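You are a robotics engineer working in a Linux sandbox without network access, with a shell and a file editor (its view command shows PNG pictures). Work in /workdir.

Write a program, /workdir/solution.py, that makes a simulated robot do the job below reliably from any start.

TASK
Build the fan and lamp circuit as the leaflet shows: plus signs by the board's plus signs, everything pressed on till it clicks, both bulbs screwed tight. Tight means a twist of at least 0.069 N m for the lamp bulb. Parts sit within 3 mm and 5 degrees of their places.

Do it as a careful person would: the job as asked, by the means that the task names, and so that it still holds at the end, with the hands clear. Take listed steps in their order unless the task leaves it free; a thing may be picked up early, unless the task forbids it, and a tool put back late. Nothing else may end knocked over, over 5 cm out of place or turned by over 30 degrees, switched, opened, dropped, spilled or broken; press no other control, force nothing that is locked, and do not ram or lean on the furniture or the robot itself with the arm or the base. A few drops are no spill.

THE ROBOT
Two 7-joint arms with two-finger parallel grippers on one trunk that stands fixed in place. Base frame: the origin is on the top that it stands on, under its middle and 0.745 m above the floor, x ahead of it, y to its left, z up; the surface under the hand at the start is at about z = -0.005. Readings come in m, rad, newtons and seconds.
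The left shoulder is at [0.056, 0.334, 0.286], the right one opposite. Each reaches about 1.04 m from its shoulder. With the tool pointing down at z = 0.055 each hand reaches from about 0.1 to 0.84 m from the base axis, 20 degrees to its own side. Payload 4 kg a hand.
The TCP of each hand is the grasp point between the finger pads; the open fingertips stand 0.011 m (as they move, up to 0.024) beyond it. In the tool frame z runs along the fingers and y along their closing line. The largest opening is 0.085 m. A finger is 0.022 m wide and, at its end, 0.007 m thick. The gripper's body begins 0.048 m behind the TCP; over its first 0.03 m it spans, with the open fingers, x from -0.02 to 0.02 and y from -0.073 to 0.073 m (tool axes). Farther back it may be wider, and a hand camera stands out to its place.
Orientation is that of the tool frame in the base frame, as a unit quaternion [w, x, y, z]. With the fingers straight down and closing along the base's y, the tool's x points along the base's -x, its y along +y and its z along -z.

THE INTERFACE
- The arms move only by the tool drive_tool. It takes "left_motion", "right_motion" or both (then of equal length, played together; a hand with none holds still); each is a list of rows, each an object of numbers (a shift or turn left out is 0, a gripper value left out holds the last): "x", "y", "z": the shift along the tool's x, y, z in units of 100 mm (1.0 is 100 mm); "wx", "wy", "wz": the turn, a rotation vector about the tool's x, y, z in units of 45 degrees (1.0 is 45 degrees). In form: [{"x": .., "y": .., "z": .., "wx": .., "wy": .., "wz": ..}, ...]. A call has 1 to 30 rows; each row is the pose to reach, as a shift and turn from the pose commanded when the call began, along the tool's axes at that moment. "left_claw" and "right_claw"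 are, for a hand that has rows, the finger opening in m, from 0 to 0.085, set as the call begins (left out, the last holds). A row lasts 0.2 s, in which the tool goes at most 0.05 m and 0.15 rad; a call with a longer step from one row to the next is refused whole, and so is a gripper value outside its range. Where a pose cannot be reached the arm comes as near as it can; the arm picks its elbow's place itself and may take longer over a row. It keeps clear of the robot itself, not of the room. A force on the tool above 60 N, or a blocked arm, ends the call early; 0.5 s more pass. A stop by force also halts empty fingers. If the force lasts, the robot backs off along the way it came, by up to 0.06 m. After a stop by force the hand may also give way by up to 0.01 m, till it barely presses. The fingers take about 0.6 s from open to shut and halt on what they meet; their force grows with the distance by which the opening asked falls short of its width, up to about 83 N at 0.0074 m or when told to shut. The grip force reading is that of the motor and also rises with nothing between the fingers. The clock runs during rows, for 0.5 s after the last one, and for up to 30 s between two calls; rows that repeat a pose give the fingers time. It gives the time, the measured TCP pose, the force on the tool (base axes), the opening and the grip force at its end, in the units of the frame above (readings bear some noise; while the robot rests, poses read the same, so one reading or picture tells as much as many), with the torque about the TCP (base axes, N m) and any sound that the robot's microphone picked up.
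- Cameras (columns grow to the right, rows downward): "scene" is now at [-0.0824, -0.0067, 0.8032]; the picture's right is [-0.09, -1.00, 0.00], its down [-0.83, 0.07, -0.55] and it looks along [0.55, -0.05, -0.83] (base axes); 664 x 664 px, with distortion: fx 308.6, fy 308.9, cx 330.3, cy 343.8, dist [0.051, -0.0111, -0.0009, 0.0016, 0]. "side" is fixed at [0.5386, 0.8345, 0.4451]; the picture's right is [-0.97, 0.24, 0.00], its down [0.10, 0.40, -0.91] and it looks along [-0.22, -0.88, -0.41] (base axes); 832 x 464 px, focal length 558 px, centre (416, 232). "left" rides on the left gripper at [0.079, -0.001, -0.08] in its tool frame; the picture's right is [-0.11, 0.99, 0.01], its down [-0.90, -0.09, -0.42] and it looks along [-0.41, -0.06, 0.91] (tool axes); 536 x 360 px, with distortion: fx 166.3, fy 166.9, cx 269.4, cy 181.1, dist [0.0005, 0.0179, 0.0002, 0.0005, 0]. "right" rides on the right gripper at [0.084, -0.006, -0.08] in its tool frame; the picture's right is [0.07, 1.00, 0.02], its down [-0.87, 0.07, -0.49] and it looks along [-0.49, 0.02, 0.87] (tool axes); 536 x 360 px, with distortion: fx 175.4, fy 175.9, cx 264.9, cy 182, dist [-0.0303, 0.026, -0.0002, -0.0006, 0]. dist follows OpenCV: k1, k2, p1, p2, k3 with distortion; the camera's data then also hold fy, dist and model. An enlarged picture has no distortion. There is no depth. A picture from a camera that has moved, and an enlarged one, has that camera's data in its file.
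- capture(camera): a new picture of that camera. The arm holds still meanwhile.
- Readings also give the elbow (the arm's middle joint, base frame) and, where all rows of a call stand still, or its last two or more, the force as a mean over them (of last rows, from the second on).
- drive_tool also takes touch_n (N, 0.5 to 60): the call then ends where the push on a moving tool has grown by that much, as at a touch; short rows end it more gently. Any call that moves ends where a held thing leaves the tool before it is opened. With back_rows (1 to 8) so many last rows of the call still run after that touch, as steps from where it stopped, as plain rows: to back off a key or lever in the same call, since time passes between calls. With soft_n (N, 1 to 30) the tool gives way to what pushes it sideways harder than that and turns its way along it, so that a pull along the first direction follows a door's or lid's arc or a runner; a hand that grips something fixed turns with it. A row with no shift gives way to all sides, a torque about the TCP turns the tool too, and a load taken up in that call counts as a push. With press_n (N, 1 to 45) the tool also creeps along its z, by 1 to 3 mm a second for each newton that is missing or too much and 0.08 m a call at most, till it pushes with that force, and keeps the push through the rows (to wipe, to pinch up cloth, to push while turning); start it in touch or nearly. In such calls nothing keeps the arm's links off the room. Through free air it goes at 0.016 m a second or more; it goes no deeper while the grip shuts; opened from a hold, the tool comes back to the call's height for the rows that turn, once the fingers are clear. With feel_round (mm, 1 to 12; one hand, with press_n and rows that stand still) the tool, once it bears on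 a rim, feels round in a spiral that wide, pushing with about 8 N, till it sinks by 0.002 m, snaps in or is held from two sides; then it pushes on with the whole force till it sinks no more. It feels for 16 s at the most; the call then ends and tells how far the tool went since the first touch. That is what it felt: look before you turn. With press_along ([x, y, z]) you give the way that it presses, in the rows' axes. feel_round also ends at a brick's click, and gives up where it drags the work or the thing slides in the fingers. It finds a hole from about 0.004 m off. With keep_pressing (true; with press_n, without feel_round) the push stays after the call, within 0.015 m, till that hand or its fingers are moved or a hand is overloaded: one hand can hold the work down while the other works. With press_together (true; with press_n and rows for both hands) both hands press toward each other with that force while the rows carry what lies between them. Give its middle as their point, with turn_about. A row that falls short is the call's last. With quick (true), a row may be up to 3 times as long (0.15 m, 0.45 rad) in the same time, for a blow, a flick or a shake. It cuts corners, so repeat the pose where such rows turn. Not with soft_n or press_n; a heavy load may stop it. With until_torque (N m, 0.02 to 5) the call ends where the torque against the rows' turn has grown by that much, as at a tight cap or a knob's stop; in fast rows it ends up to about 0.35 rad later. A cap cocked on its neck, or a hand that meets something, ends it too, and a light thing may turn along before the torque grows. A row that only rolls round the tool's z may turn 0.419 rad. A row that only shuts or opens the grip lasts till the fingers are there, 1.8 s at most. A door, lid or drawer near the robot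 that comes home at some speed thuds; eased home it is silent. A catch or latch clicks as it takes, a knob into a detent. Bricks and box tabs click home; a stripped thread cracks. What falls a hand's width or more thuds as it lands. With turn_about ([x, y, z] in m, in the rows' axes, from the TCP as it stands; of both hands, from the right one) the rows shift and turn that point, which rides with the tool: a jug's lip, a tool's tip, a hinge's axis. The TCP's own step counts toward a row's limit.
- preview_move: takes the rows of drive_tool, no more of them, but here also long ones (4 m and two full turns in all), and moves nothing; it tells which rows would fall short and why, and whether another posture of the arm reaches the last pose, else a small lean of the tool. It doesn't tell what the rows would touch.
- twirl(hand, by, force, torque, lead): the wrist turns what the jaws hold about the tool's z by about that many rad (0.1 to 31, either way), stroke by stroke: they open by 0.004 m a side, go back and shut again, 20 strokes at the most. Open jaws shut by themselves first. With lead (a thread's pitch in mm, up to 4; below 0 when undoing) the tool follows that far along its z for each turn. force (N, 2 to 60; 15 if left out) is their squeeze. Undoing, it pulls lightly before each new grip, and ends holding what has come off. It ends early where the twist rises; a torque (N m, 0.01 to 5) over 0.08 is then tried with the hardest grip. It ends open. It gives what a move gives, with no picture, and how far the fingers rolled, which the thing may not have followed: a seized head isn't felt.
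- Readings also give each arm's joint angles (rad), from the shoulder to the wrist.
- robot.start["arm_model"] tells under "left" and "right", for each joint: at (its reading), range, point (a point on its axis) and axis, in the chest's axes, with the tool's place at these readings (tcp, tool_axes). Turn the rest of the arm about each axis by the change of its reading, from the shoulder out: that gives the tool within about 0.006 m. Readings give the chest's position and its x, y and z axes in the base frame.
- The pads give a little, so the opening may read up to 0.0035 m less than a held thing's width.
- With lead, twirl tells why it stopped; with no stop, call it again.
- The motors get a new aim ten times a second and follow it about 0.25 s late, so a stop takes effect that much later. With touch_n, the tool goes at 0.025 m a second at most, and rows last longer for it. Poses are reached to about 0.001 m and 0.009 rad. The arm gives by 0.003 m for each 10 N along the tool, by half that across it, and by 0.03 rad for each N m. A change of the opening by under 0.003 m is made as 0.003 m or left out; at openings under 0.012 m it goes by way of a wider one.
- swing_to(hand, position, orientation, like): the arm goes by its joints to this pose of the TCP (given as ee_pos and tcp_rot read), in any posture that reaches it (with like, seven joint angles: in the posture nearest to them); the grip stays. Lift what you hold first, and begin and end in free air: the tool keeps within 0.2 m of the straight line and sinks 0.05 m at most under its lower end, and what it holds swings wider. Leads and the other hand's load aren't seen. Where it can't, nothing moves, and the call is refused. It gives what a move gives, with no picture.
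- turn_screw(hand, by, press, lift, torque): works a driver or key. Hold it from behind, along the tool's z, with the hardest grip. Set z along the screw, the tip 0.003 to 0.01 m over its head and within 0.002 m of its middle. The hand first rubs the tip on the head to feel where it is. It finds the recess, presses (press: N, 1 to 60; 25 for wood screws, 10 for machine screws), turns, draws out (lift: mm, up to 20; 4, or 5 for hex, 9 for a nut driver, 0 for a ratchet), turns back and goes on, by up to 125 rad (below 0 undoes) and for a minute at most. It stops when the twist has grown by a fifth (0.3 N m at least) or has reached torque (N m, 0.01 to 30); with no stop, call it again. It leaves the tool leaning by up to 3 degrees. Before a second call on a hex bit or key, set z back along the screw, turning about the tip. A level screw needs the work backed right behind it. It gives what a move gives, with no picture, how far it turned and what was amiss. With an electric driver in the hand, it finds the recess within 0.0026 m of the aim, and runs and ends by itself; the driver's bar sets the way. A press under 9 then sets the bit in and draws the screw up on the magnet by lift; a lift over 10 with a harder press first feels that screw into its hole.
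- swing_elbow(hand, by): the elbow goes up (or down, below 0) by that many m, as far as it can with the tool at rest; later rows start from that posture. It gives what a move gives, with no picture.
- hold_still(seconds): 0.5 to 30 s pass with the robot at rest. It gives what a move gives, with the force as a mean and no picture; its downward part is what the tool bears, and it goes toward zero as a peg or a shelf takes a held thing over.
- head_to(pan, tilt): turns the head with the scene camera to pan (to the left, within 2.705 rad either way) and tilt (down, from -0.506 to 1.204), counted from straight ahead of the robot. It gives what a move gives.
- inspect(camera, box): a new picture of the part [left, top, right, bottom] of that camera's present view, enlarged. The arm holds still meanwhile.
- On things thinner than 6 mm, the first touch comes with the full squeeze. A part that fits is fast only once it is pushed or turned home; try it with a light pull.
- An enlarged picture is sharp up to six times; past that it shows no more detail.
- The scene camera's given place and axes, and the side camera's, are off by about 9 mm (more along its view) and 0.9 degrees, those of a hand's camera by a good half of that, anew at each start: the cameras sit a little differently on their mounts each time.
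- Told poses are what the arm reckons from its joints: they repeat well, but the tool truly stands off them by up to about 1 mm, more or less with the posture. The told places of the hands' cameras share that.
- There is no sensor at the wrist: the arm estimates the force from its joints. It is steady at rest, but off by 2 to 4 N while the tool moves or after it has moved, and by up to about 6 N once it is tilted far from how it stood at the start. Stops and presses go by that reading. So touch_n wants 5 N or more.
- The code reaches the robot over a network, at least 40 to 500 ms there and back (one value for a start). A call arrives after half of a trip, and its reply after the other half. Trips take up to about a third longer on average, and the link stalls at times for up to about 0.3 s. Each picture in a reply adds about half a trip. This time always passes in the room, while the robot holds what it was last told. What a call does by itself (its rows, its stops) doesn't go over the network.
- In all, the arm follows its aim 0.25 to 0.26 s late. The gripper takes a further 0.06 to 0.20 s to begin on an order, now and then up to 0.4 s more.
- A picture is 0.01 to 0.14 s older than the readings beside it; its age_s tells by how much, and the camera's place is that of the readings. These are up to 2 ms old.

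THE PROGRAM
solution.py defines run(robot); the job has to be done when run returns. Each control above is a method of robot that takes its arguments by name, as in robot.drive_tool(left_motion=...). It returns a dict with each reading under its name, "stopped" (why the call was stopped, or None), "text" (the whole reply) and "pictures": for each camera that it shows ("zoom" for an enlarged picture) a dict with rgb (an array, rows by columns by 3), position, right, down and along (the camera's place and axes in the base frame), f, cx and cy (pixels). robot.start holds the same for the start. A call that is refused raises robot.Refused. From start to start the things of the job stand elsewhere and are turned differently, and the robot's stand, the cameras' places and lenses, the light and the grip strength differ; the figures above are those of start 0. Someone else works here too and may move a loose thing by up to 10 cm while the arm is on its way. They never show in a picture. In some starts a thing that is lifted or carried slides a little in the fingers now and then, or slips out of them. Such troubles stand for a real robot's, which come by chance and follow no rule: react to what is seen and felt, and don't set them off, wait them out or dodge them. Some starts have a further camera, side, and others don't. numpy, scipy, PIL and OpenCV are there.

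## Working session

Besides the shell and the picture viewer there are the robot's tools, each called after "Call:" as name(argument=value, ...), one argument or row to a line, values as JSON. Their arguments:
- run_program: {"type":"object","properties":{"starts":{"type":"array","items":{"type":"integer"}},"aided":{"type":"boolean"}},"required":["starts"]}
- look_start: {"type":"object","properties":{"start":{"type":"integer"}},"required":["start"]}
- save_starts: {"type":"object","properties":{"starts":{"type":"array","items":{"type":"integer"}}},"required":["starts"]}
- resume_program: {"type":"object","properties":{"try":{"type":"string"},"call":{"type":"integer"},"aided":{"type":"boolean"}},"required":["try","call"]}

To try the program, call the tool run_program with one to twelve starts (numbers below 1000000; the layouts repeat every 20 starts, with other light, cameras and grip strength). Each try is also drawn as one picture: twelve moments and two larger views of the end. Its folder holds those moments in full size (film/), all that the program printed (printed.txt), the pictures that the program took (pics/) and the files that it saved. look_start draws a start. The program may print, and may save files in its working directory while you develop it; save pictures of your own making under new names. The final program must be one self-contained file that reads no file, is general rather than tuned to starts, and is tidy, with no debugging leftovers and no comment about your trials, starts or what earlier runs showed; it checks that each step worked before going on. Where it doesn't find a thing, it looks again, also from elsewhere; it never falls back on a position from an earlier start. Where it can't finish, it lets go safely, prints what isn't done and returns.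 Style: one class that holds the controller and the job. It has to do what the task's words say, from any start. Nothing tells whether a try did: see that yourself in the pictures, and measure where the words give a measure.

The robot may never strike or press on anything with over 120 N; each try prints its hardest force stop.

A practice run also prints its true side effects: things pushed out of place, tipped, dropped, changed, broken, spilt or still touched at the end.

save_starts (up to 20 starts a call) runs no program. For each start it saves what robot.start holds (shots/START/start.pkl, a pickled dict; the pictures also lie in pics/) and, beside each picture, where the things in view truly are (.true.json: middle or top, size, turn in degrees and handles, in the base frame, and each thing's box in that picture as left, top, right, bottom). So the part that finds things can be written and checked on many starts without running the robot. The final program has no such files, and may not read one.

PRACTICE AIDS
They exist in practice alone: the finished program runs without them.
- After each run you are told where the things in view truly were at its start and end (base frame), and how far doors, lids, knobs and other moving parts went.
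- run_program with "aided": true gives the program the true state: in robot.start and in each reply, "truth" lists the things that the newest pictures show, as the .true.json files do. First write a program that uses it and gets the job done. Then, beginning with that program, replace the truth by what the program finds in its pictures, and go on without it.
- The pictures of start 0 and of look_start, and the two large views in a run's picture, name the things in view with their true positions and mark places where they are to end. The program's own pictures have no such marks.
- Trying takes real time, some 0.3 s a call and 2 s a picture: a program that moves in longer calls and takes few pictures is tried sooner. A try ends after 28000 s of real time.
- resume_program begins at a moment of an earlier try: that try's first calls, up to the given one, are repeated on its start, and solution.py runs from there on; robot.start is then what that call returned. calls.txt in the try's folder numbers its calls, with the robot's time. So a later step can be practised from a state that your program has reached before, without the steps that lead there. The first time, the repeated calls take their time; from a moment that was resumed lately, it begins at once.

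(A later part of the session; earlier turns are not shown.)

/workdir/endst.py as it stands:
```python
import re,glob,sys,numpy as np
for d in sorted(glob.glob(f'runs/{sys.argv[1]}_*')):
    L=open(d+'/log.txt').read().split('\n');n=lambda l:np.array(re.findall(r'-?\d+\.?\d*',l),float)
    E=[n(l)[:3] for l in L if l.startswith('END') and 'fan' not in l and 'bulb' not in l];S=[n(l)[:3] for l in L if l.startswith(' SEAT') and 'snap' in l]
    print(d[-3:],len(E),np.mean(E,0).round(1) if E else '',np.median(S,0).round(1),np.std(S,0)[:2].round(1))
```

Call:
run_program(
  starts=[131,132,133,134,135,136,137,138,139,140],
  aided=true,
)

```text
start 131: the program ran to its end; ended at 1341 s after 552 calls; force stops 0; side effects: none; picture: runs/022_start131/film.png
truly, at the start (base frame, m): bridge block middle [0.148, -0.298, 0.007], turned 52.0 degrees; bridge block middle [0.029, -0.429, 0.007], turned 160.0 degrees; bridge block middle [0.163, -0.142, 0.007], turned 166.0 degrees; fuse block middle [0.247, -0.683, 0.01], turned 56.0 degrees; diode block middle [0.137, -0.007, 0.01], turned 50.0 degrees; resistor block middle [0.05, -0.193, 0.01], turned -43.0 degrees; resistor block middle [0.316, -0.581, 0.01], turned 17.0 degrees; capacitor block middle [0.128, -0.424, 0.01], turned -15.0 degrees; buzzer block middle [0.203, -0.272, 0.012], turned -2.0 degrees; lamp block middle [0.254, -0.047, 0.012], turned -114.0 degrees; lamp block middle [0.122, -0.211, 0.012], turned -56.0 degrees; motor block middle [0.102, -0.586, 0.01], turned 40.0 degrees; lamp bulb middle [0.387, -0.619, 0.009], turned -10.0 degrees; lamp bulb middle [0.497, -0.029, 0.009], turned 177.0 degrees; fan middle [0.389, -0.102, 0.012], turned -121.0 degrees; power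 pack middle [0.411, -0.713, 0.014], turned -67.0 degrees
truly, at the end (base frame, m): bridge block middle [0.408, -0.343, 0.022], turned 86.0 degrees; bridge block middle [0.401, -0.461, 0.022], turned 86.0 degrees; bridge block middle [0.24, -0.392, 0.022], turned -93.0 degrees; fuse block middle [0.412, -0.277, 0.025], turned 87.0 degrees; diode block middle [0.248, -0.266, 0.025], turned -93.0 degrees; resistor block middle [0.297, -0.304, 0.025], turned 86.0 degrees; resistor block middle [0.293, -0.363, 0.025], turned 86.0 degrees; capacitor block middle [0.285, -0.484, 0.031], turned 86.0 degrees; buzzer block middle [0.348, -0.488, 0.028], turned -94.0 degrees; lamp block middle [0.359, -0.308, 0.027], turned -94.0 degrees; lamp block middle [0.356, -0.367, 0.027], turned -94.0 degrees; motor block middle [0.32, -0.428, 0.041], turned 86.0 degrees; lamp bulb middle [0.359, -0.308, 0.047], turned 139.0 degrees; lamp bulb middle [0.356, -0.367, 0.047], turned -8.0 degrees; fan middle [0.314, -0.427, 0.072], turned 176.0 degrees; power pack middle [0.333, -0.235, 0.03], turned -94.0 degrees
The circuit is built.

start 132: the program ran to its end; ended at 1262 s after 574 calls; force stops 0; side effects: none; picture: runs/022_start132/film.png
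truly, at the start (base frame, m): bridge block middle [0.321, -0.282, 0.007], turned -166.0 degrees; bridge block middle [0.422, 0.255, 0.007], turned -149.0 degrees; bridge block middle [0.513, -0.336, 0.007], turned 29.0 degrees; fuse block middle [0.292, 0.227, 0.01], turned 105.0 degrees; diode block middle [0.175, 0.004, 0.01], turned -73.0 degrees; resistor block middle [0.359, -0.504, 0.01], turned -6.0 degrees; resistor block middle [0.167, -0.156, 0.01], turned 58.0 degrees; capacitor block middle [0.051, 0.225, 0.01], turned 154.0 degrees; buzzer block middle [0.088, 0.065, 0.012], turned 168.0 degrees; lamp block middle [0.619, 0.209, 0.012], turned 36.0 degrees; lamp block middle [0.175, -0.385, 0.012], turned 39.0 degrees; motor block middle [0.32, -0.374, 0.01], turned 174.0 degrees; lamp bulb middle [0.418, -0.421, 0.009], turned -91.0 degrees; lamp bulb middle [0.539, 0.242, 0.009], turned -93.0 degrees; fan middle [0.482, 0.198, 0.012], turned 37.0 degrees; power pack middle [0.45, -0.275, 0.015], turned 52.0 degrees
truly, at the end (base frame, m): bridge block middle [0.452, -0.046, 0.022], turned -89.0 degrees; bridge block middle [0.289, -0.108, 0.022], turned 91.0 degrees; bridge block middle [0.454, -0.163, 0.022], turned 91.0 degrees; fuse block middle [0.45, 0.02, 0.025], turned 91.0 degrees; diode block middle [0.287, 0.016, 0.026], turned -89.0 degrees; resistor block middle [0.339, -0.075, 0.026], turned 91.0 degrees; resistor block middle [0.338, -0.017, 0.026], turned 91.0 degrees; capacitor block middle [0.342, -0.195, 0.031], turned -89.0 degrees; buzzer block middle [0.404, -0.194, 0.028], turned 92.0 degrees; lamp block middle [0.4, -0.016, 0.027], turned -89.0 degrees; lamp block middle [0.401, -0.074, 0.027], turned 91.0 degrees;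 motor block middle [0.372, -0.137, 0.041], turned -89.0 degrees; lamp bulb middle [0.4, -0.016, 0.047], turned -107.0 degrees; lamp bulb middle [0.401, -0.074, 0.047], turned 134.0 degrees; fan middle [0.378, -0.136, 0.071], turned 2.0 degrees; power pack middle [0.368, 0.055, 0.03], turned -89.0 degrees
The circuit is built.

start 133: the program ran to its end; ended at 1365 s after 597 calls; force stops 0; side effects: none; picture: runs/022_start133/film.png
truly, at the start (base frame, m): bridge block middle [0.312, 0.196, 0.002], turned 112.0 degrees; bridge block middle [0.258, -0.327, 0.002], turned 97.0 degrees; bridge block middle [0.54, 0.407, 0.002], turned -105.0 degrees; fuse block middle [0.209, -0.402, 0.005], turned -41.0 degrees; diode block middle [0.514, 0.268, 0.005], turned 90.0 degrees; resistor block middle [0.448, 0.214, 0.005], turned -90.0 degrees; resistor block middle [0.086, 0.178, 0.005], turned -88.0 degrees; capacitor block middle [0.547, -0.325, 0.005], turned 36.0 degrees; buzzer block middle [0.18, -0.141, 0.007], turned 34.0 degrees; lamp block middle [0.57, -0.399, 0.007], turned 157.0 degrees; lamp block middle [0.407, -0.25, 0.007], turned 0.0 degrees; motor block middle [0.22, 0.196, 0.005], turned -123.0 degrees; lamp bulb middle [0.393, -0.321, 0.004], turned -14.0 degrees; lamp bulb middle [0.401, 0.388, 0.004], turned 57.0 degrees; fan middle [0.288, 0.273, 0.007], turned 82.0 degrees; power pack middle [0.301, -0.233, 0.009], turned 42.0 degrees
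truly, at the end (base frame, m): bridge block middle [0.426, -0.019, 0.016], turned 92.0 degrees; bridge block middle [0.43, -0.126, 0.016], turned 92.0 degrees; bridge block middle [0.279, -0.079, 0.016], turned 92.0 degrees; fuse block middle [0.424, 0.04, 0.019], turned -88.0 degrees; diode block middle [0.275, 0.035, 0.019], turned -88.0 degrees; resistor block middle [0.322, 0.005, 0.019], turned -88.0 degrees; resistor block middle [0.324, -0.048, 0.019], turned -88.0 degrees; capacitor block middle [0.328, -0.157, 0.024], turned -88.0 degrees; buzzer block middle [0.385, -0.155, 0.021], turned -88.0 degrees; lamp block middle [0.379, 0.007, 0.021], turned -88.0 degrees; lamp block middle [0.381, -0.046, 0.021], turned 92.0 degrees; motor block middle [0.354, -0.103, 0.034], turned -88.0 degrees; lamp bulb middle [0.379, 0.007, 0.039], turned -148.0 degrees; lamp bulb middle [0.381, -0.046, 0.039], turned -119.0 degrees; fan middle [0.357, -0.099, 0.061], turned 62.0 degrees; power pack middle [0.348, 0.071, 0.023], turned -88.0 degrees
The circuit is built.

start 134: the program ran to its end; ended at 1375 s after 581 calls; force stops 0; side effects: none; picture: runs/022_start134/film.png
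truly, at the start (base frame, m): bridge block middle [0.199, 0.004, 0.003], turned 129.0 degrees; bridge block middle [0.184, -0.234, 0.003], turned 32.0 degrees; bridge block middle [0.428, 0.378, 0.003], turned -161.0 degrees; fuse block middle [0.43, 0.213, 0.005], turned 173.0 degrees; diode block middle [0.602, 0.344, 0.006], turned 108.0 degrees; resistor block middle [0.254, -0.236, 0.006], turned 3.0 degrees; resistor block middle [0.15, -0.042, 0.006], turned -174.0 degrees; capacitor block middle [0.514, 0.306, 0.006], turned -67.0 degrees; buzzer block middle [0.12, 0.159, 0.008], turned 153.0 degrees; lamp block middle [0.375, -0.327, 0.007], turned 83.0 degrees; lamp block middle [0.2, -0.327, 0.007], turned 120.0 degrees; motor block middle [0.638, -0.362, 0.006], turned -111.0 degrees; lamp bulb middle [0.474, -0.286, 0.005], turned 135.0 degrees; lamp bulb middle [0.359, 0.301, 0.005], turned 140.0 degrees; fan middle [0.267, 0.168, 0.007], turned -16.0 degrees; power pack middle [0.637, -0.274, 0.01], turned 146.0 degrees
truly, at the end (base frame, m): bridge block middle [0.453, -0.024, 0.016], turned -83.0 degrees; bridge block middle [0.465, -0.125, 0.016], turned 97.0 degrees; bridge block middle [0.318, -0.092, 0.016], turned 97.0 degrees; fuse block middle [0.446, 0.032, 0.019], turned 97.0 degrees; diode block middle [0.306, 0.015, 0.019], turned -83.0 degrees; resistor block middle [0.359, -0.059, 0.019], turned 97.0 degrees; resistor block middle [0.353, -0.009, 0.019], turned -83.0 degrees; capacitor block middle [0.371, -0.163, 0.023], turned 97.0 degrees; buzzer block middle [0.425, -0.156, 0.021], turned 97.0 degrees; lamp block middle [0.406, -0.003, 0.02], turned 97.0 degrees; lamp block middle [0.412, -0.053, 0.02], turned 97.0 degrees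; motor block middle [0.392, -0.109, 0.033], turned 97.0 degrees; lamp bulb middle [0.406, -0.003, 0.038], turned 93.0 degrees; lamp bulb middle [0.412, -0.053, 0.038], turned 152.0 degrees; fan middle [0.392, -0.114, 0.059], turned -83.0 degrees; power pack middle [0.372, 0.055, 0.023], turned -83.0 degrees
The circuit is built.

start 135: the program ran to its end; ended at 1286 s after 604 calls; force stops 0; side effects: none; picture: runs/022_start135/film.png
truly, at the start (base frame, m): bridge block middle [0.294, -0.141, -0.001], turned 168.0 degrees; bridge block middle [0.537, 0.424, -0.001], turned -94.0 degrees; bridge block middle [0.415, 0.318, -0.001], turned 149.0 degrees; fuse block middle [0.404, -0.301, 0.002], turned -88.0 degrees; diode block middle [0.277, 0.462, 0.002], turned -66.0 degrees; resistor block middle [0.171, 0.231, 0.002], turned 149.0 degrees; resistor block middle [0.21, -0.297, 0.002], turned 98.0 degrees; capacitor block middle [0.289, -0.238, 0.002], turned 60.0 degrees; buzzer block middle [0.324, 0.342, 0.004], turned 96.0 degrees; lamp block middle [0.133, -0.095, 0.003], turned 25.0 degrees; lamp block middle [0.259, 0.376, 0.003], turned -63.0 degrees; motor block middle [0.225, 0.316, 0.002], turned 129.0 degrees; lamp bulb middle [0.564, -0.148, 0.001], turned -34.0 degrees; lamp bulb middle [0.374, 0.413, 0.001], turned -49.0 degrees; fan middle [0.454, -0.048, 0.003], turned 87.0 degrees; power pack middle [0.538, -0.224, 0.006], turned -68.0 degrees
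truly, at the end (base frame, m): bridge block middle [0.402, 0.022, 0.013], turned -86.0 degrees; bridge block middle [0.256, 0.063, 0.013], turned -86.0 degrees; bridge block middle [0.395, 0.124, 0.012], turned 94.0 degrees; fuse block middle [0.391, 0.181, 0.015], turned -86.0 degrees; diode block middle [0.249, 0.171, 0.015], turned -86.0 degrees; resistor block middle [0.295, 0.144, 0.015], turned 94.0 degrees; resistor block middle [0.299, 0.094, 0.015], turned 94.0 degrees; capacitor block middle [0.306, -0.011, 0.02], turned 94.0 degrees; buzzer block middle [0.36, -0.007, 0.017], turned 94.0 degrees; lamp block middle [0.349, 0.148, 0.017], turned 94.0 degrees; lamp block middle [0.353, 0.098, 0.017], turned -86.0 degrees; motor block middle [0.329, 0.042, 0.029], turned -86.0 degrees; lamp bulb middle [0.349, 0.148, 0.034], turned 169.0 degrees; lamp bulb middle [0.353, 0.098, 0.034], turned -161.0 degrees; fan middle [0.332, 0.046, 0.055], turned 64.0 degrees; power pack middle [0.318, 0.208, 0.019], turned -86.0 degrees
The circuit is built.

start 136: the program ran to its end; ended at 1220 s after 549 calls; force stops 0; side effects: none; picture: runs/022_start136/film.png
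truly, at the start (base frame, m): bridge block middle [0.52, 0.368, 0.007], turned -141.0 degrees; bridge block middle [0.446, 0.226, 0.007], turned -167.0 degrees; bridge block middle [0.142, -0.211, 0.007], turned -80.0 degrees; fuse block middle [0.213, -0.162, 0.009], turned -81.0 degrees; diode block middle [0.185, -0.01, 0.01], turned 101.0 degrees; resistor block middle [0.467, -0.33, 0.01], turned -3.0 degrees; resistor block middle [0.143, 0.219, 0.01], turned 90.0 degrees; capacitor block middle [0.438, -0.197, 0.01], turned -103.0 degrees; buzzer block middle [0.253, 0.203, 0.012], turned -128.0 degrees; lamp block middle [0.349, -0.281, 0.011], turned -36.0 degrees; lamp block middle [0.207, 0.09, 0.011], turned -62.0 degrees; motor block middle [0.407, 0.304, 0.01], turned -80.0 degrees; lamp bulb middle [0.409, -0.377, 0.009], turned -98.0 degrees; lamp bulb middle [0.497, 0.266, 0.009], turned 53.0 degrees; fan middle [0.312, -0.387, 0.011], turned 134.0 degrees; power pack middle [0.61, 0.337, 0.014], turned 13.0 degrees
truly, at the end (base frame, m): bridge block middle [0.284, -0.037, 0.021], turned 88.0 degrees; bridge block middle [0.439, 0.013, 0.021], turned 88.0 degrees; bridge block middle [0.435, -0.096, 0.021], turned -92.0 degrees; fuse block middle [0.441, 0.075, 0.024], turned -92.0 degrees; diode block middle [0.288, 0.08, 0.024], turned -92.0 degrees; resistor block middle [0.332, -0.008, 0.024], turned 88.0 degrees; resistor block middle [0.334, 0.046, 0.024], turned 88.0 degrees; capacitor block middle [0.328, -0.121, 0.029], turned -92.0 degrees; buzzer block middle [0.386, -0.123, 0.026], turned -92.0 degrees; lamp block middle [0.392, 0.044, 0.026], turned 88.0 degrees; lamp block middle [0.39, -0.01, 0.026], turned -92.0 degrees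; motor block middle [0.359, -0.067, 0.039], turned -92.0 degrees; lamp bulb middle [0.392, 0.044, 0.044], turned -22.0 degrees; lamp bulb middle [0.39, -0.01, 0.044], turned 66.0 degrees; fan middle [0.353, -0.067, 0.067], turned 178.0 degrees; power pack middle [0.365, 0.112, 0.028], turned -92.0 degrees
The circuit is built.

start 137: the program ran to its end; ended at 1368 s after 589 calls; force stops 0; side effects: none; picture: runs/022_start137/film.png
truly, at the start (base frame, m): bridge block middle [0.181, -0.174, 0.004], turned 119.0 degrees; bridge block middle [0.317, 0.027, 0.004], turned -162.0 degrees; bridge block middle [0.109, -0.428, 0.004], turned -165.0 degrees; fuse block middle [0.397, -0.671, 0.006], turned 74.0 degrees; diode block middle [0.171, -0.071, 0.007], turned -116.0 degrees; resistor block middle [0.229, -0.802, 0.007], turned 132.0 degrees; resistor block middle [0.345, -0.042, 0.007], turned 12.0 degrees; capacitor block middle [0.292, -0.608, 0.007], turned -115.0 degrees; buzzer block middle [0.123, -0.695, 0.009], turned 150.0 degrees; lamp block middle [0.097, -0.041, 0.008], turned -43.0 degrees; lamp block middle [0.131, -0.259, 0.008], turned -174.0 degrees; motor block middle [0.367, -0.571, 0.007], turned 33.0 degrees; lamp bulb middle [0.501, -0.707, 0.006], turned -109.0 degrees; lamp bulb middle [0.369, -0.099, 0.006], turned 87.0 degrees; fan middle [0.539, -0.025, 0.008], turned 11.0 degrees; power pack middle [0.027, -0.644, 0.011], turned 58.0 degrees
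truly, at the end (base frame, m): bridge block middle [0.204, -0.407, 0.018], turned 88.0 degrees; bridge block middle [0.352, -0.465, 0.018], turned -92.0 degrees; bridge block middle [0.355, -0.358, 0.018], turned 88.0 degrees; fuse block middle [0.357, -0.298, 0.02], turned 88.0 degrees; diode block middle [0.208, -0.293, 0.021], turned -92.0 degrees; resistor block middle [0.251, -0.379, 0.021], turned 89.0 degrees; resistor block middle [0.253, -0.326, 0.021], turned -92.0 degrees; capacitor block middle [0.248, -0.489, 0.026], turned -92.0 degrees; buzzer block middle [0.305, -0.491, 0.023], turned -92.0 degrees; lamp block middle [0.31, -0.328, 0.022], turned -92.0 degrees; lamp block middle [0.308, -0.381, 0.022], turned 89.0 degrees; motor block middle [0.278, -0.437, 0.035], turned -92.0 degrees; lamp bulb middle [0.31, -0.328, 0.041], turned 97.0 degrees; lamp bulb middle [0.308, -0.381, 0.041], turned 105.0 degrees; fan middle [0.273, -0.44, 0.063], turned -152.0 degrees; power pack middle [0.283, -0.262, 0.025], turned -92.0 degrees
The circuit is built.

start 138: the program ran to its end; ended at 1591 s after 669 calls; force stops 0; side effects: none; picture: runs/022_start138/film.png
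truly, at the start (base frame, m): bridge block middle [0.417, 0.382, 0.006], turned 31.0 degrees; bridge block middle [0.292, 0.243, 0.006], turned -1.0 degrees; bridge block middle [0.188, 0.038, 0.006], turned 151.0 degrees; fuse block middle [0.362, -0.415, 0.009], turned -59.0 degrees; diode block middle [0.182, 0.16, 0.009], turned -50.0 degrees; resistor block middle [0.392, 0.221, 0.009], turned -43.0 degrees; resistor block middle [0.533, 0.391, 0.009], turned -101.0 degrees; capacitor block middle [0.243, -0.142, 0.009], turned 61.0 degrees; buzzer block middle [0.582, 0.34, 0.011], turned 15.0 degrees; lamp block middle [0.204, 0.406, 0.01], turned 113.0 degrees; lamp block middle [0.323, -0.331, 0.01], turned 80.0 degrees; motor block middle [0.402, -0.236, 0.009], turned 68.0 degrees; lamp bulb middle [0.245, -0.216, 0.008], turned 75.0 degrees; lamp bulb middle [0.368, 0.308, 0.008], turned -139.0 degrees; fan middle [0.109, -0.124, 0.01], turned -178.0 degrees; power pack middle [0.494, -0.291, 0.013], turned -41.0 degrees
truly, at the end (base frame, m): bridge block middle [0.269, 0.009, 0.02], turned -95.0 degrees; bridge block middle [0.422, 0.05, 0.02], turned 85.0 degrees; bridge block middle [0.413, -0.056, 0.02], turned 85.0 degrees; fuse block middle [0.427, 0.109, 0.023], turned 85.0 degrees; diode block middle [0.279, 0.122, 0.023], turned -95.0 degrees; resistor block middle [0.322, 0.087, 0.023], turned -95.0 degrees; resistor block middle [0.318, 0.034, 0.023], turned -95.0 degrees; capacitor block middle [0.308, -0.075, 0.028], turned -96.0 degrees; buzzer block middle [0.365, -0.08, 0.025], turned -95.0 degrees; lamp block middle [0.378, 0.082, 0.024], turned -94.0 degrees; lamp block middle [0.374, 0.029, 0.024], turned -95.0 degrees;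 motor block middle [0.341, -0.026, 0.038], turned -95.0 degrees; lamp bulb middle [0.378, 0.082, 0.043], turned 179.0 degrees; lamp bulb middle [0.374, 0.029, 0.043], turned 91.0 degrees; fan middle [0.338, -0.022, 0.065], turned 115.0 degrees; power pack middle [0.356, 0.148, 0.028], turned -95.0 degrees
The circuit is built.

start 139: the program ran to its end; ended at 1259 s after 595 calls; force stops 0; side effects: none; picture: runs/022_start139/film.png
truly, at the start (base frame, m): bridge block middle [0.19, 0.11, -0.001], turned -101.0 degrees; bridge block middle [0.504, 0.108, -0.001], turned 98.0 degrees; bridge block middle [0.163, -0.228, -0.001], turned 56.0 degrees; fuse block middle [0.193, 0.009, 0.001], turned 120.0 degrees; diode block middle [0.312, -0.215, 0.001], turned -83.0 degrees; resistor block middle [0.625, -0.294, 0.001], turned 158.0 degrees; resistor block middle [0.207, 0.189, 0.001], turned -29.0 degrees; capacitor block middle [0.482, 0.209, 0.001], turned -83.0 degrees; buzzer block middle [0.481, 0.001, 0.003], turned 86.0 degrees; lamp block middle [0.486, 0.367, 0.003], turned -79.0 degrees; lamp block middle [0.215, -0.168, 0.003], turned 97.0 degrees; motor block middle [0.221, -0.238, 0.001], turned 57.0 degrees; lamp bulb middle [0.521, -0.354, 0.001], turned 138.0 degrees; lamp bulb middle [0.272, 0.276, 0.0], turned -101.0 degrees; fan middle [0.26, 0.15, 0.003], turned -97.0 degrees; power pack middle [0.417, -0.32, 0.005], turned 68.0 degrees
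truly, at the end (base frame, m): bridge block middle [0.284, -0.047, 0.012], turned -94.0 degrees; bridge block middle [0.431, -0.005, 0.012], turned 86.0 degrees; bridge block middle [0.423, -0.108, 0.013], turned 86.0 degrees; fuse block middle [0.435, 0.052, 0.014], turned 86.0 degrees; diode block middle [0.292, 0.062, 0.015], turned -94.0 degrees; resistor block middle [0.33, -0.022, 0.015], turned -94.0 degrees; resistor block middle [0.334, 0.029, 0.015], turned -94.0 degrees; capacitor block middle [0.322, -0.127, 0.019], turned 86.0 degrees; buzzer block middle [0.377, -0.131, 0.017], turned 86.0 degrees; lamp block middle [0.388, 0.025, 0.016], turned -94.0 degrees; lamp block middle [0.385, -0.026, 0.016], turned 86.0 degrees; motor block middle [0.353, -0.078, 0.029], turned -94.0 degrees; lamp bulb middle [0.388, 0.025, 0.034], turned -41.0 degrees; lamp bulb middle [0.385, -0.026, 0.034], turned -103.0 degrees; fan middle [0.351, -0.083, 0.055], turned -123.0 degrees; power pack middle [0.366, 0.089, 0.019], turned -94.0 degrees
The circuit is built.

start 140: the program ran to its end; ended at 1220 s after 518 calls; force stops 0; side effects: none; picture: runs/022_start140/film.png
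truly, at the start (base frame, m): bridge block middle [0.368, 0.147, 0.003], turned 83.0 degrees; bridge block middle [0.254, -0.3, 0.003], turned -177.0 degrees; bridge block middle [0.325, 0.389, 0.003], turned 108.0 degrees; fuse block middle [0.465, 0.152, 0.005], turned 81.0 degrees; diode block middle [0.268, -0.368, 0.005], turned -16.0 degrees; resistor block middle [0.107, 0.06, 0.005], turned 176.0 degrees; resistor block middle [0.388, -0.279, 0.005], turned 159.0 degrees; capacitor block middle [0.252, 0.312, 0.005], turned -75.0 degrees; buzzer block middle [0.46, -0.482, 0.007], turned 164.0 degrees; lamp block middle [0.534, 0.287, 0.007], turned 124.0 degrees; lamp block middle [0.114, -0.219, 0.007], turned 63.0 degrees; motor block middle [0.22, 0.151, 0.005], turned 46.0 degrees; lamp bulb middle [0.589, -0.291, 0.005], turned -57.0 degrees; lamp bulb middle [0.267, 0.268, 0.005], turned 98.0 degrees; fan middle [0.236, -0.236, 0.007], turned -131.0 degrees; power pack middle [0.201, 0.199, 0.009], turned -83.0 degrees
truly, at the end (base frame, m): bridge block middle [0.402, -0.013, 0.016], turned 91.0 degrees; bridge block middle [0.404, -0.116, 0.016], turned -89.0 degrees; bridge block middle [0.26, -0.067, 0.016], turned -89.0 degrees; fuse block middle [0.401, 0.044, 0.019], turned 91.0 degrees; diode block middle [0.258, 0.042, 0.019], turned -89.0 degrees; resistor block middle [0.303, 0.013, 0.019], turned 90.0 degrees; resistor block middle [0.303, -0.038, 0.019], turned -89.0 degrees; capacitor block middle [0.305, -0.144, 0.023], turned 91.0 degrees; buzzer block middle [0.359, -0.143, 0.021], turned 91.0 degrees; lamp block middle [0.357, 0.013, 0.02], turned 91.0 degrees; lamp block middle [0.358, -0.037, 0.02], turned 91.0 degrees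; motor block middle [0.332, -0.092, 0.033], turned -89.0 degrees; lamp bulb middle [0.357, 0.013, 0.038], turned -65.0 degrees; lamp bulb middle [0.358, -0.037, 0.038], turned -125.0 degrees; fan middle [0.329, -0.097, 0.059], turned -119.0 degrees; power pack middle [0.329, 0.075, 0.023], turned -89.0 degrees
The circuit is built.
```

```bash
cd /workdir && for d in runs/022_*; do echo "== $d"; grep -E "PRINT|REFUSED|FOUND|review True|survey|^real" $d/log.txt | cut -c1-220; done; python endst.py 022; cat runs/022_start138/printed.txt | head -30
```

```text
== runs/022_start131
survey [] cpu 41
#435 swing_to right REFUSED it found no way there; nothing moved [-1.641, 0.7, -0.346, 1.829, -0.595, 0.993, -0.846] [-2.025  0.809 -0.366  1.877 -0.9    0.93   2.459]
PRINT The circuit is built.
real 1248.5467913150787 1057.6511240005493 clock 1340.0
== runs/022_start132
survey [] cpu 42
#408 swing_to left REFUSED it found no way there; nothing moved [1.344, 1.471, 1.737, 0.801, -1.967, 1.154, 0.559] [ 1.326  1.407  1.668  0.534 -1.406  0.99   2.166]
#461 swing_to left REFUSED it found no way there; nothing moved [1.162, 1.204, 0.963, 0.541, -1.452, 0.986, 1.621] [ 1.392  1.382  1.066  0.506 -0.548  0.741  2.48 ]
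#500 swing_to right REFUSED it found no way there; nothing moved [1.058, 0.869, -0.04, 1.361, 1.079, 0.597, 1.546] [ 1.175  0.901  0.     1.523  1.796  0.534 -2.243]
PRINT The circuit is built.
real 1180.2754480838776 961.5205717086792 clock 1260.9
== runs/022_start133
survey [] cpu 40
#177 swing_to right REFUSED it found no way there; nothing moved [0.169, -0.38, 0.553, 1.733, 0.197, 1.73, -1.97] [ 0.083 -0.779  0.361  1.246 -0.412  1.842 -0.843]
 review True ('bridge', array([0.483, 0.338, 0.003]))
PRINT buzzer: stopped in row 5 (left hand): the arm was blocked; the commanded pose is now the measured one; trying again
#358 swing_to left REFUSED it found no way there; nothing moved [0.749, 1.016, -0.618, 1.122, 0.876, 0.599, 2.63] [ 0.923  1.064 -0.613  1.377 -1.011 -0.536  1.293]
#359 swing_to left REFUSED it found no way there; nothing moved [0.834, 1.04, -0.62, 1.25, 0.04, 0.031, 1.859] [ 0.923  1.064 -0.613  1.377 -1.011 -0.536  1.293]
PRINT The circuit is built.
real 1265.8092665672302 1063.576874256134 clock 1364.1
== runs/022_start134
survey [] cpu 50
PRINT bridge: it doesn't click; trying again
PRINT The circuit is built.
#572 swing_to right REFUSED it found no way there; nothing moved [1.257, 0.609, 2.11, 1.714, -0.52, 1.745, -0.724] [ 0.613  0.041  0.354  1.724 -0.086  1.531  2.097]
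real 1291.0483014583588 1074.7266852855682 clock 1373.0
== runs/022_start135
survey [] cpu 39
#254 swing_to left REFUSED it found no way there; nothing moved [1.173, 0.424, 0.773, 1.178, -0.232, 1.543, 2.117] [ 1.466  1.018  0.605  0.883 -0.678  1.436  2.025]
#255 swing_to left REFUSED it found no way there; nothing moved [1.332, 0.733, 0.724, 1.023, -0.478, 1.504, 2.082] [ 1.466  1.018  0.605  0.883 -0.678  1.436  2.025]
#256 swing_to left REFUSED it found no way there; nothing moved [1.36, 0.859, 0.571, 0.949, -0.511, 1.452, 2.021] [ 1.466  1.018  0.605  0.883 -0.678  1.436  2.025]
#256 swing_to left REFUSED it found no way there; nothing moved [1.36, 0.859, 0.571, 0.949, -0.511, 1.452, 2.021] [ 1.441  0.969  0.619  0.907 -0.641  1.445  2.033]
#256 swing_to left REFUSED it found no way there; nothing moved [1.36, 0.859, 0.571, 0.949, -0.511, 1.452, 2.021] [ 1.416  0.919  0.633  0.932 -0.604  1.454  2.04 ]
PRINT resistor: the arm can't swing that way; trying again
#257 swing_to left REFUSED it found no way there; nothing moved [1.36, 0.86, 0.571, 0.948, -0.511, 1.452, 2.021] [ 1.445  0.558  0.586  0.951 -0.714  1.41   0.986]
#258 swing_to left REFUSED it found no way there; nothing moved [1.417, 0.703, 0.604, 0.949, -0.634, 1.436, 1.477] [ 1.445  0.558  0.586  0.951 -0.714  1.41   0.986]
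#258 swing_to left REFUSED it found no way there; nothing moved [1.417, 0.703, 0.604, 0.949, -0.634, 1.436, 1.477] [ 1.428  0.618  0.583  0.951 -0.673  1.418  1.193]
#259 swing_to left REFUSED it found no way there; nothing moved [1.391, 0.651, 0.52, 0.951, -0.606, 1.41, 1.319] [ 1.445  0.558  0.586  0.951 -0.714  1.41   0.986]
#259 swing_to left REFUSED it found no way there; nothing moved [1.391, 0.651, 0.52, 0.951, -0.606, 1.41, 1.319] [ 1.434  0.598  0.584  0.951 -0.687  1.415  1.124]
#259 swing_to left REFUSED it found no way there; nothing moved [1.391, 0.651, 0.52, 0.951, -0.606, 1.41, 1.319] [ 1.428  0.618  0.583  0.951 -0.673  1.418  1.193]
#259 swing_to left REFUSED it found no way there; nothing moved [1.391, 0.651, 0.52, 0.951, -0.606, 1.41, 1.319] [ 1.422  0.639  0.582  0.951 -0.66   1.421  1.262]
PRINT resistor: the arm can't swing that way; trying again
#262 swing_to left REFUSED it found no way there; nothing moved [1.578, 1.026, 0.632, 0.979, -0.538, 1.581, -0.496] [ 1.466  1.018  0.605  0.883 -0.678  1.436 -1.117]
#263 swing_to left REFUSED it found no way there; nothing moved [1.517, 1.028, 0.63, 0.92, -0.627, 1.51, -0.834] [ 1.466  1.018  0.605  0.883 -0.678  1.436 -1.117]
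#264 swing_to left REFUSED it found no way there; nothing moved [1.487, 1.023, 0.606, 0.899, -0.642, 1.471, -0.981] [ 1.466  1.018  0.605  0.883 -0.678  1.436 -1.117]
#264 swing_to left REFUSED it found no way there; nothing moved [1.487, 1.023, 0.606, 0.899, -0.642, 1.471, -0.981] [ 1.478  1.019  0.608  0.894 -0.663  1.452 -1.048]
PRINT resistor: the arm can't swing that way; trying again
#265 swing_to right REFUSED it found no way there; nothing moved [-1.122, -0.463, -0.806, 1.534, -0.213, 1.581, -2.717] [-0.52  -0.362 -0.591  1.703 -0.202  1.74  -2.693]
#265 swing_to right REFUSED it found no way there; nothing moved [-1.122, -0.463, -0.806, 1.534, -0.213, 1.581, -2.717] [-0.798 -0.409 -0.69   1.625 -0.207  1.667 -2.704]
#266 swing_to right REFUSED it found no way there; nothing moved [-0.949, -0.442, -0.737, 1.588, -0.22, 1.628, -2.697] [-0.52  -0.362 -0.591  1.703 -0.202  1.74  -2.693]
#266 swing_to right REFUSED it found no way there; nothing moved [-0.949, -0.442, -0.737, 1.588, -0.22, 1.628, -2.697] [-0.705 -0.393 -0.657  1.651 -0.205  1.691 -2.701]
#266 swing_to right REFUSED it found no way there; nothing moved [-0.949, -0.442, -0.737, 1.588, -0.22, 1.628, -2.697] [-0.798 -0.409 -0.69   1.625 -0.207  1.667 -2.704]
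#266 swing_to right REFUSED it found no way there; nothing moved [-0.949, -0.442, -0.737, 1.588, -0.22, 1.628, -2.697] [-0.844 -0.417 -0.707  1.612 -0.208  1.654 -2.706]
#266 swing_to right REFUSED it found no way there; nothing moved [-0.949, -0.442, -0.737, 1.588, -0.22, 1.628, -2.697] [-0.89  -0.424 -0.723  1.599 -0.209  1.642 -2.708]
PRINT resistor: the arm can't swing that way; trying again
#269 swing_to left REFUSED it found no way there; nothing moved [1.731, 0.918, 0.855, 1.04, -0.459, 1.358, 0.094] [ 1.466  1.018  0.605  0.883 -0.678  1.436  2.025]
#270 swing_to left REFUSED it found no way there; nothing moved [1.614, 0.977, 0.775, 0.965, -0.604, 1.405, 1.077] [ 1.466  1.018  0.605  0.883 -0.678  1.436  2.025]
#271 swing_to left REFUSED it found no way there; nothing moved [1.515, 0.984, 0.611, 0.922, -0.574, 1.401, 1.522] [ 1.466  1.018  0.605  0.883 -0.678  1.436  2.025]
#271 swing_to left REFUSED it found no way there; nothing moved [1.515, 0.984, 0.611, 0.922, -0.574, 1.401, 1.522] [ 1.494  1.008  0.632  0.9   -0.655  1.428  1.818]
#272 swing_to left REFUSED it found no way there; nothing moved [1.494, 0.991, 0.599, 0.913, -0.599, 1.408, 1.665] [ 1.466  1.018  0.605  0.883 -0.678  1.436  2.025]
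#272 swing_to left REFUSED it found no way there; nothing moved [1.494, 0.991, 0.599, 0.913, -0.599, 1.408, 1.665] [ 1.485  1.011  0.623  0.894 -0.662  1.431  1.887]
#272 swing_to left REFUSED it found no way there; nothing moved [1.494, 0.991, 0.599, 0.913, -0.599, 1.408, 1.665] [ 1.494  1.008  0.632  0.9   -0.655  1.428  1.818]
#273 swing_to left REFUSED it found no way there; nothing moved [1.482, 0.997, 0.578, 0.901, -0.593, 1.408, 1.726] [ 1.466  1.018  0.605  0.883 -0.678  1.436  2.025]
#273 swing_to left REFUSED it found no way there; nothing moved [1.482, 0.997, 0.578, 0.901, -0.593, 1.408, 1.726] [ 1.485  1.011  0.623  0.894 -0.662  1.431  1.887]
#273 swing_to left REFUSED it found no way there; nothing moved [1.482, 0.997, 0.578, 0.901, -0.593, 1.408, 1.726] [ 1.494  1.008  0.632  0.9   -0.655  1.428  1.818]
PRINT resistor: the arm can't swing that way; trying again
#274 swing_to right REFUSED it found no way there; nothing moved [-1.599, -0.307, -1.236, 1.524, -0.295, 1.716, -2.676] [-1.229 -0.298 -1.324  1.662 -0.289  1.556 -2.698]
#274 swing_to right REFUSED it found no way there; nothing moved [-1.599, -0.307, -1.236, 1.524, -0.295, 1.716, -2.676] [-1.414 -0.302 -1.28   1.593 -0.292  1.636 -2.687]
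#275 swing_to right REFUSED it found no way there; nothing moved [-1.52, -0.325, -1.246, 1.56, -0.309, 1.682, -2.658] [-1.229 -0.298 -1.324  1.662 -0.289  1.556 -2.698]
#275 swing_to right REFUSED it found no way there; nothing moved [-1.52, -0.325, -1.246, 1.56, -0.309, 1.682, -2.658] [-1.368 -0.301 -1.291  1.61  -0.291  1.616 -2.69 ]
#275 swing_to right REFUSED it found no way there; nothing moved [-1.52, -0.325, -1.246, 1.56, -0.309, 1.682, -2.658] [-1.414 -0.302 -1.28   1.593 -0.292  1.636 -2.687]
#276 swing_to right REFUSED it found no way there; nothing moved [-1.482, -0.326, -1.258, 1.574, -0.312, 1.665, -2.658] [-1.229 -0.298 -1.324  1.662 -0.289  1.556 -2.698]
#276 swing_to right REFUSED it found no way there; nothing moved [-1.482, -0.326, -1.258, 1.574, -0.312, 1.665, -2.658] [-1.321 -0.3   -1.302  1.627 -0.29   1.596 -2.692]
#276 swing_to right REFUSED it found no way there; nothing moved [-1.482, -0.326, -1.258, 1.574, -0.312, 1.665, -2.658] [-1.368 -0.301 -1.291  1.61  -0.291  1.616 -2.69 ]
#276 swing_to right REFUSED it found no way there; nothing moved [-1.482, -0.326, -1.258, 1.574, -0.312, 1.665, -2.658] [-1.414 -0.302 -1.28   1.593 -0.292  1.636 -2.687]
PRINT resistor: the arm can't swing that way; trying again
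#276 swing_to left REFUSED it found no way there; nothing moved [1.482, 0.995, 0.578, 0.902, -0.593, 1.408, 1.726] [ 1.543  0.841  0.413  1.177 -0.456  1.268  1.971]
#276 swing_to left REFUSED it found no way there; nothing moved [1.482, 0.995, 0.578, 0.902, -0.593, 1.408, 1.726] [ 1.513  0.918  0.495  1.04  -0.525  1.338  1.849]
#276 swing_to left REFUSED it found no way there; nothing moved [1.482, 0.995, 0.578, 0.902, -0.593, 1.408, 1.726] [ 1.502  0.944  0.523  0.994 -0.547  1.361  1.808]
#277 swing_to left REFUSED it found no way there; nothing moved [1.47, 0.96, 0.49, 0.948, -0.522, 1.37, 1.745] [ 1.543  0.841  0.413  1.177 -0.456  1.268  1.971]
#277 swing_to left REFUSED it found no way there; nothing moved [1.47, 0.96, 0.49, 0.948, -0.522, 1.37, 1.745] [ 1.523  0.893  0.468  1.086 -0.502  1.315  1.889]
#277 swing_to left REFUSED it found no way there; nothing moved [1.47, 0.96, 0.49, 0.948, -0.522, 1.37, 1.745] [ 1.513  0.918  0.495  1.04  -0.525  1.338  1.849]
#277 swing_to left REFUSED it found no way there; nothing moved [1.47, 0.96, 0.49, 0.948, -0.522, 1.37, 1.745] [ 1.502  0.944  0.523  0.994 -0.547  1.361  1.808]
PRINT resistor: the arm can't swing that way; trying again
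#395 swing_to right REFUSED it found no way there; nothing moved [-0.991, -0.34, -1.77, 1.169, -0.25, 1.255, -0.45] [ 0.88   0.868 -1.113  1.749  1.076  1.288  0.779]
#395 swing_to right REFUSED it found no way there; nothing moved [-0.991, -0.34, -1.77, 1.169, -0.25, 1.255, -0.45] [-0.055  0.264 -1.442  1.459  0.413  1.271  0.164]
#396 swing_to right REFUSED it found no way there; nothing moved [-0.553, -0.014, -1.662, 1.321, 0.113, 1.265, -0.134] [ 0.88   0.868 -1.113  1.749  1.076  1.288  0.779]
#396 swing_to right REFUSED it found no way there; nothing moved [-0.553, -0.014, -1.662, 1.321, 0.113, 1.265, -0.134] [ 0.191  0.423 -1.355  1.535  0.587  1.276  0.326]
#478 swing_to right REFUSED it found no way there; nothing moved [0.922, 1.002, -0.609, 1.288, -1.714, -0.518, -1.197] [ 0.872  1.084 -0.606  1.325 -1.025 -0.469  1.356]
PRINT The circuit is built.
real 1133.9163057804108 942.4211483001709 clock 1284.5
== runs/022_start136
survey [] cpu 43
PRINT fuse: it no longer lies as it did; trying again
 FOUND [('fuse', array([ 0.172, -0.091,  0.007]), array([0., 0., 1.]), '0.77', (array([ 0.001, -0.   , -0.   ]), 0))]
#429 swing_to right REFUSED it found no way there; nothing moved [0.546, 0.616, -0.01, 1.948, 1.025, 0.927, 0.747] [ 0.564  0.786  0.001  1.828  1.201  1.071 -2.531]
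PRINT The circuit is built.
real 1191.4421594142914 916.2465739250183 clock 1219.0
== runs/022_start137
survey [] cpu 46
PRINT bridge: it no longer lies as it did; trying again
 review True ('bridge', array([ 0.124, -0.148,  0.005]))
PRINT The circuit is built.
real 1312.3134891986847 1070.1427102088928 clock 1366.5
== runs/022_start138
survey [] cpu 41
PRINT bridge: stopped (right hand): the held thing left the tool; the commanded pose is now the measured one; trying again
 FOUND [('bridge', array([0.357, 0.068, 0.019]), array([-0.01,  0.03,  1.  ]), '0.75', (array([0.001, 0.   , 0.   ]), 0))]
PRINT red lamp: it isn't in its place; trying again
 FOUND []
 review True ('red lamp', array([ 0.284, -0.217,  0.009]))
#536 swing_to right REFUSED it found no way there; nothing moved [0.866, 0.77, 0.824, 1.918, -0.445, 1.497, 0.356] [ 1.078  0.903  0.683  1.791 -0.354  1.625 -2.765]
PRINT The circuit is built.
real 1484.4906449317932 1208.0367457866669 clock 1589.0
== runs/022_start139
survey [] cpu 42
PRINT bridge: it no longer lies as it did; trying again
 FOUND [('bridge', array([ 0.123,  0.168, -0.001]), array([0., 0., 1.]), '0.76', (array([-0.,  0., -0.]), 0))]
PRINT resistor: stopped in row 3 (right hand): the arm was blocked; the commanded pose is now the measured one; trying again
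PRINT resistor: stopped in row 3 (right hand): the arm was blocked; the commanded pose is now the measured one; trying again
PRINT resistor: stopped (right hand): the arm was blocked (upper arm on something outside); the commanded pose is now the measured one; trying again
PRINT resistor: stopped (right hand): the arm was blocked (upper arm on something outside); the commanded pose is now the measured one; trying again
PRINT resistor: stopped in row 3 (right hand): the arm was blocked; the commanded pose is now the measured one; trying again
PRINT resistor: stopped (right hand): the arm was blocked (upper arm on something outside); the commanded pose is now the measured one; trying again
PRINT resistor: stopped (right hand): the arm was blocked (upper arm on something outside); the commanded pose is now the measured one; trying again
#465 swing_to right REFUSED it found no way there; nothing moved [0.483, 0.681, 0.4, 1.895, 0.663, 0.869, 0.894] [ 0.567  0.808  0.364  1.884  0.815  0.985 -2.48 ]
#518 swing_to right REFUSED it found no way there; nothing moved [1.143, 0.742, 0.391, 1.47, -0.983, 0.469, -0.435] [ 1.35   0.989  0.313  1.483 -1.226 -0.414  0.607]
PRINT green bulb: stopped (right hand): the arm was blocked (upper arm on something outside); the commanded pose is now the measured one; trying again
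PRINT The circuit is built.
real 1220.4597525596619 972.596108675003 clock 1257.8
== runs/022_start140
survey [] cpu 38
PRINT The circuit is built.
real 1075.410880804062 919.6236734390259 clock 1218.2
131 13 [ 0.2 -0.2 -1.2] [0.2 0.2 0.1] [0.6 0.5]
132 13 [ 0.4 -0.3  0.7] [-0.1 -0.4 -0.1] [1.1 1.2]
133 13 [-0.  -0.7 -0.3] [ 0.5 -0.8  0. ] [1.  0.8]
134 13 [ 0.4  0.2 -1.7] [0.9 0.  0. ] [1.2 1.1]
135 13 [-0.1 -0.2  0.6] [-0.2 -0.2  0. ] [0.6 0.3]
136 13 [ 0.1 -0.  -0.1] [-0.1  0.   0. ] [0.5 0.3]
137 13 [ 0.7  0.5 -1. ] [0.7 0.3 0.1] [0.7 0.4]
138 13 [0.  0.3 0.3] [-0.1  0.1  0. ] [0.3 0.4]
139 13 [ 0.4 -0.4 -0.3] [ 0.4 -0.3  0.1] [0.7 0.3]
140 13 [-0.1 -0.3  0.4] [-0.   0.3 -0.2] [0.5 0.4]
The circuit is built.
```

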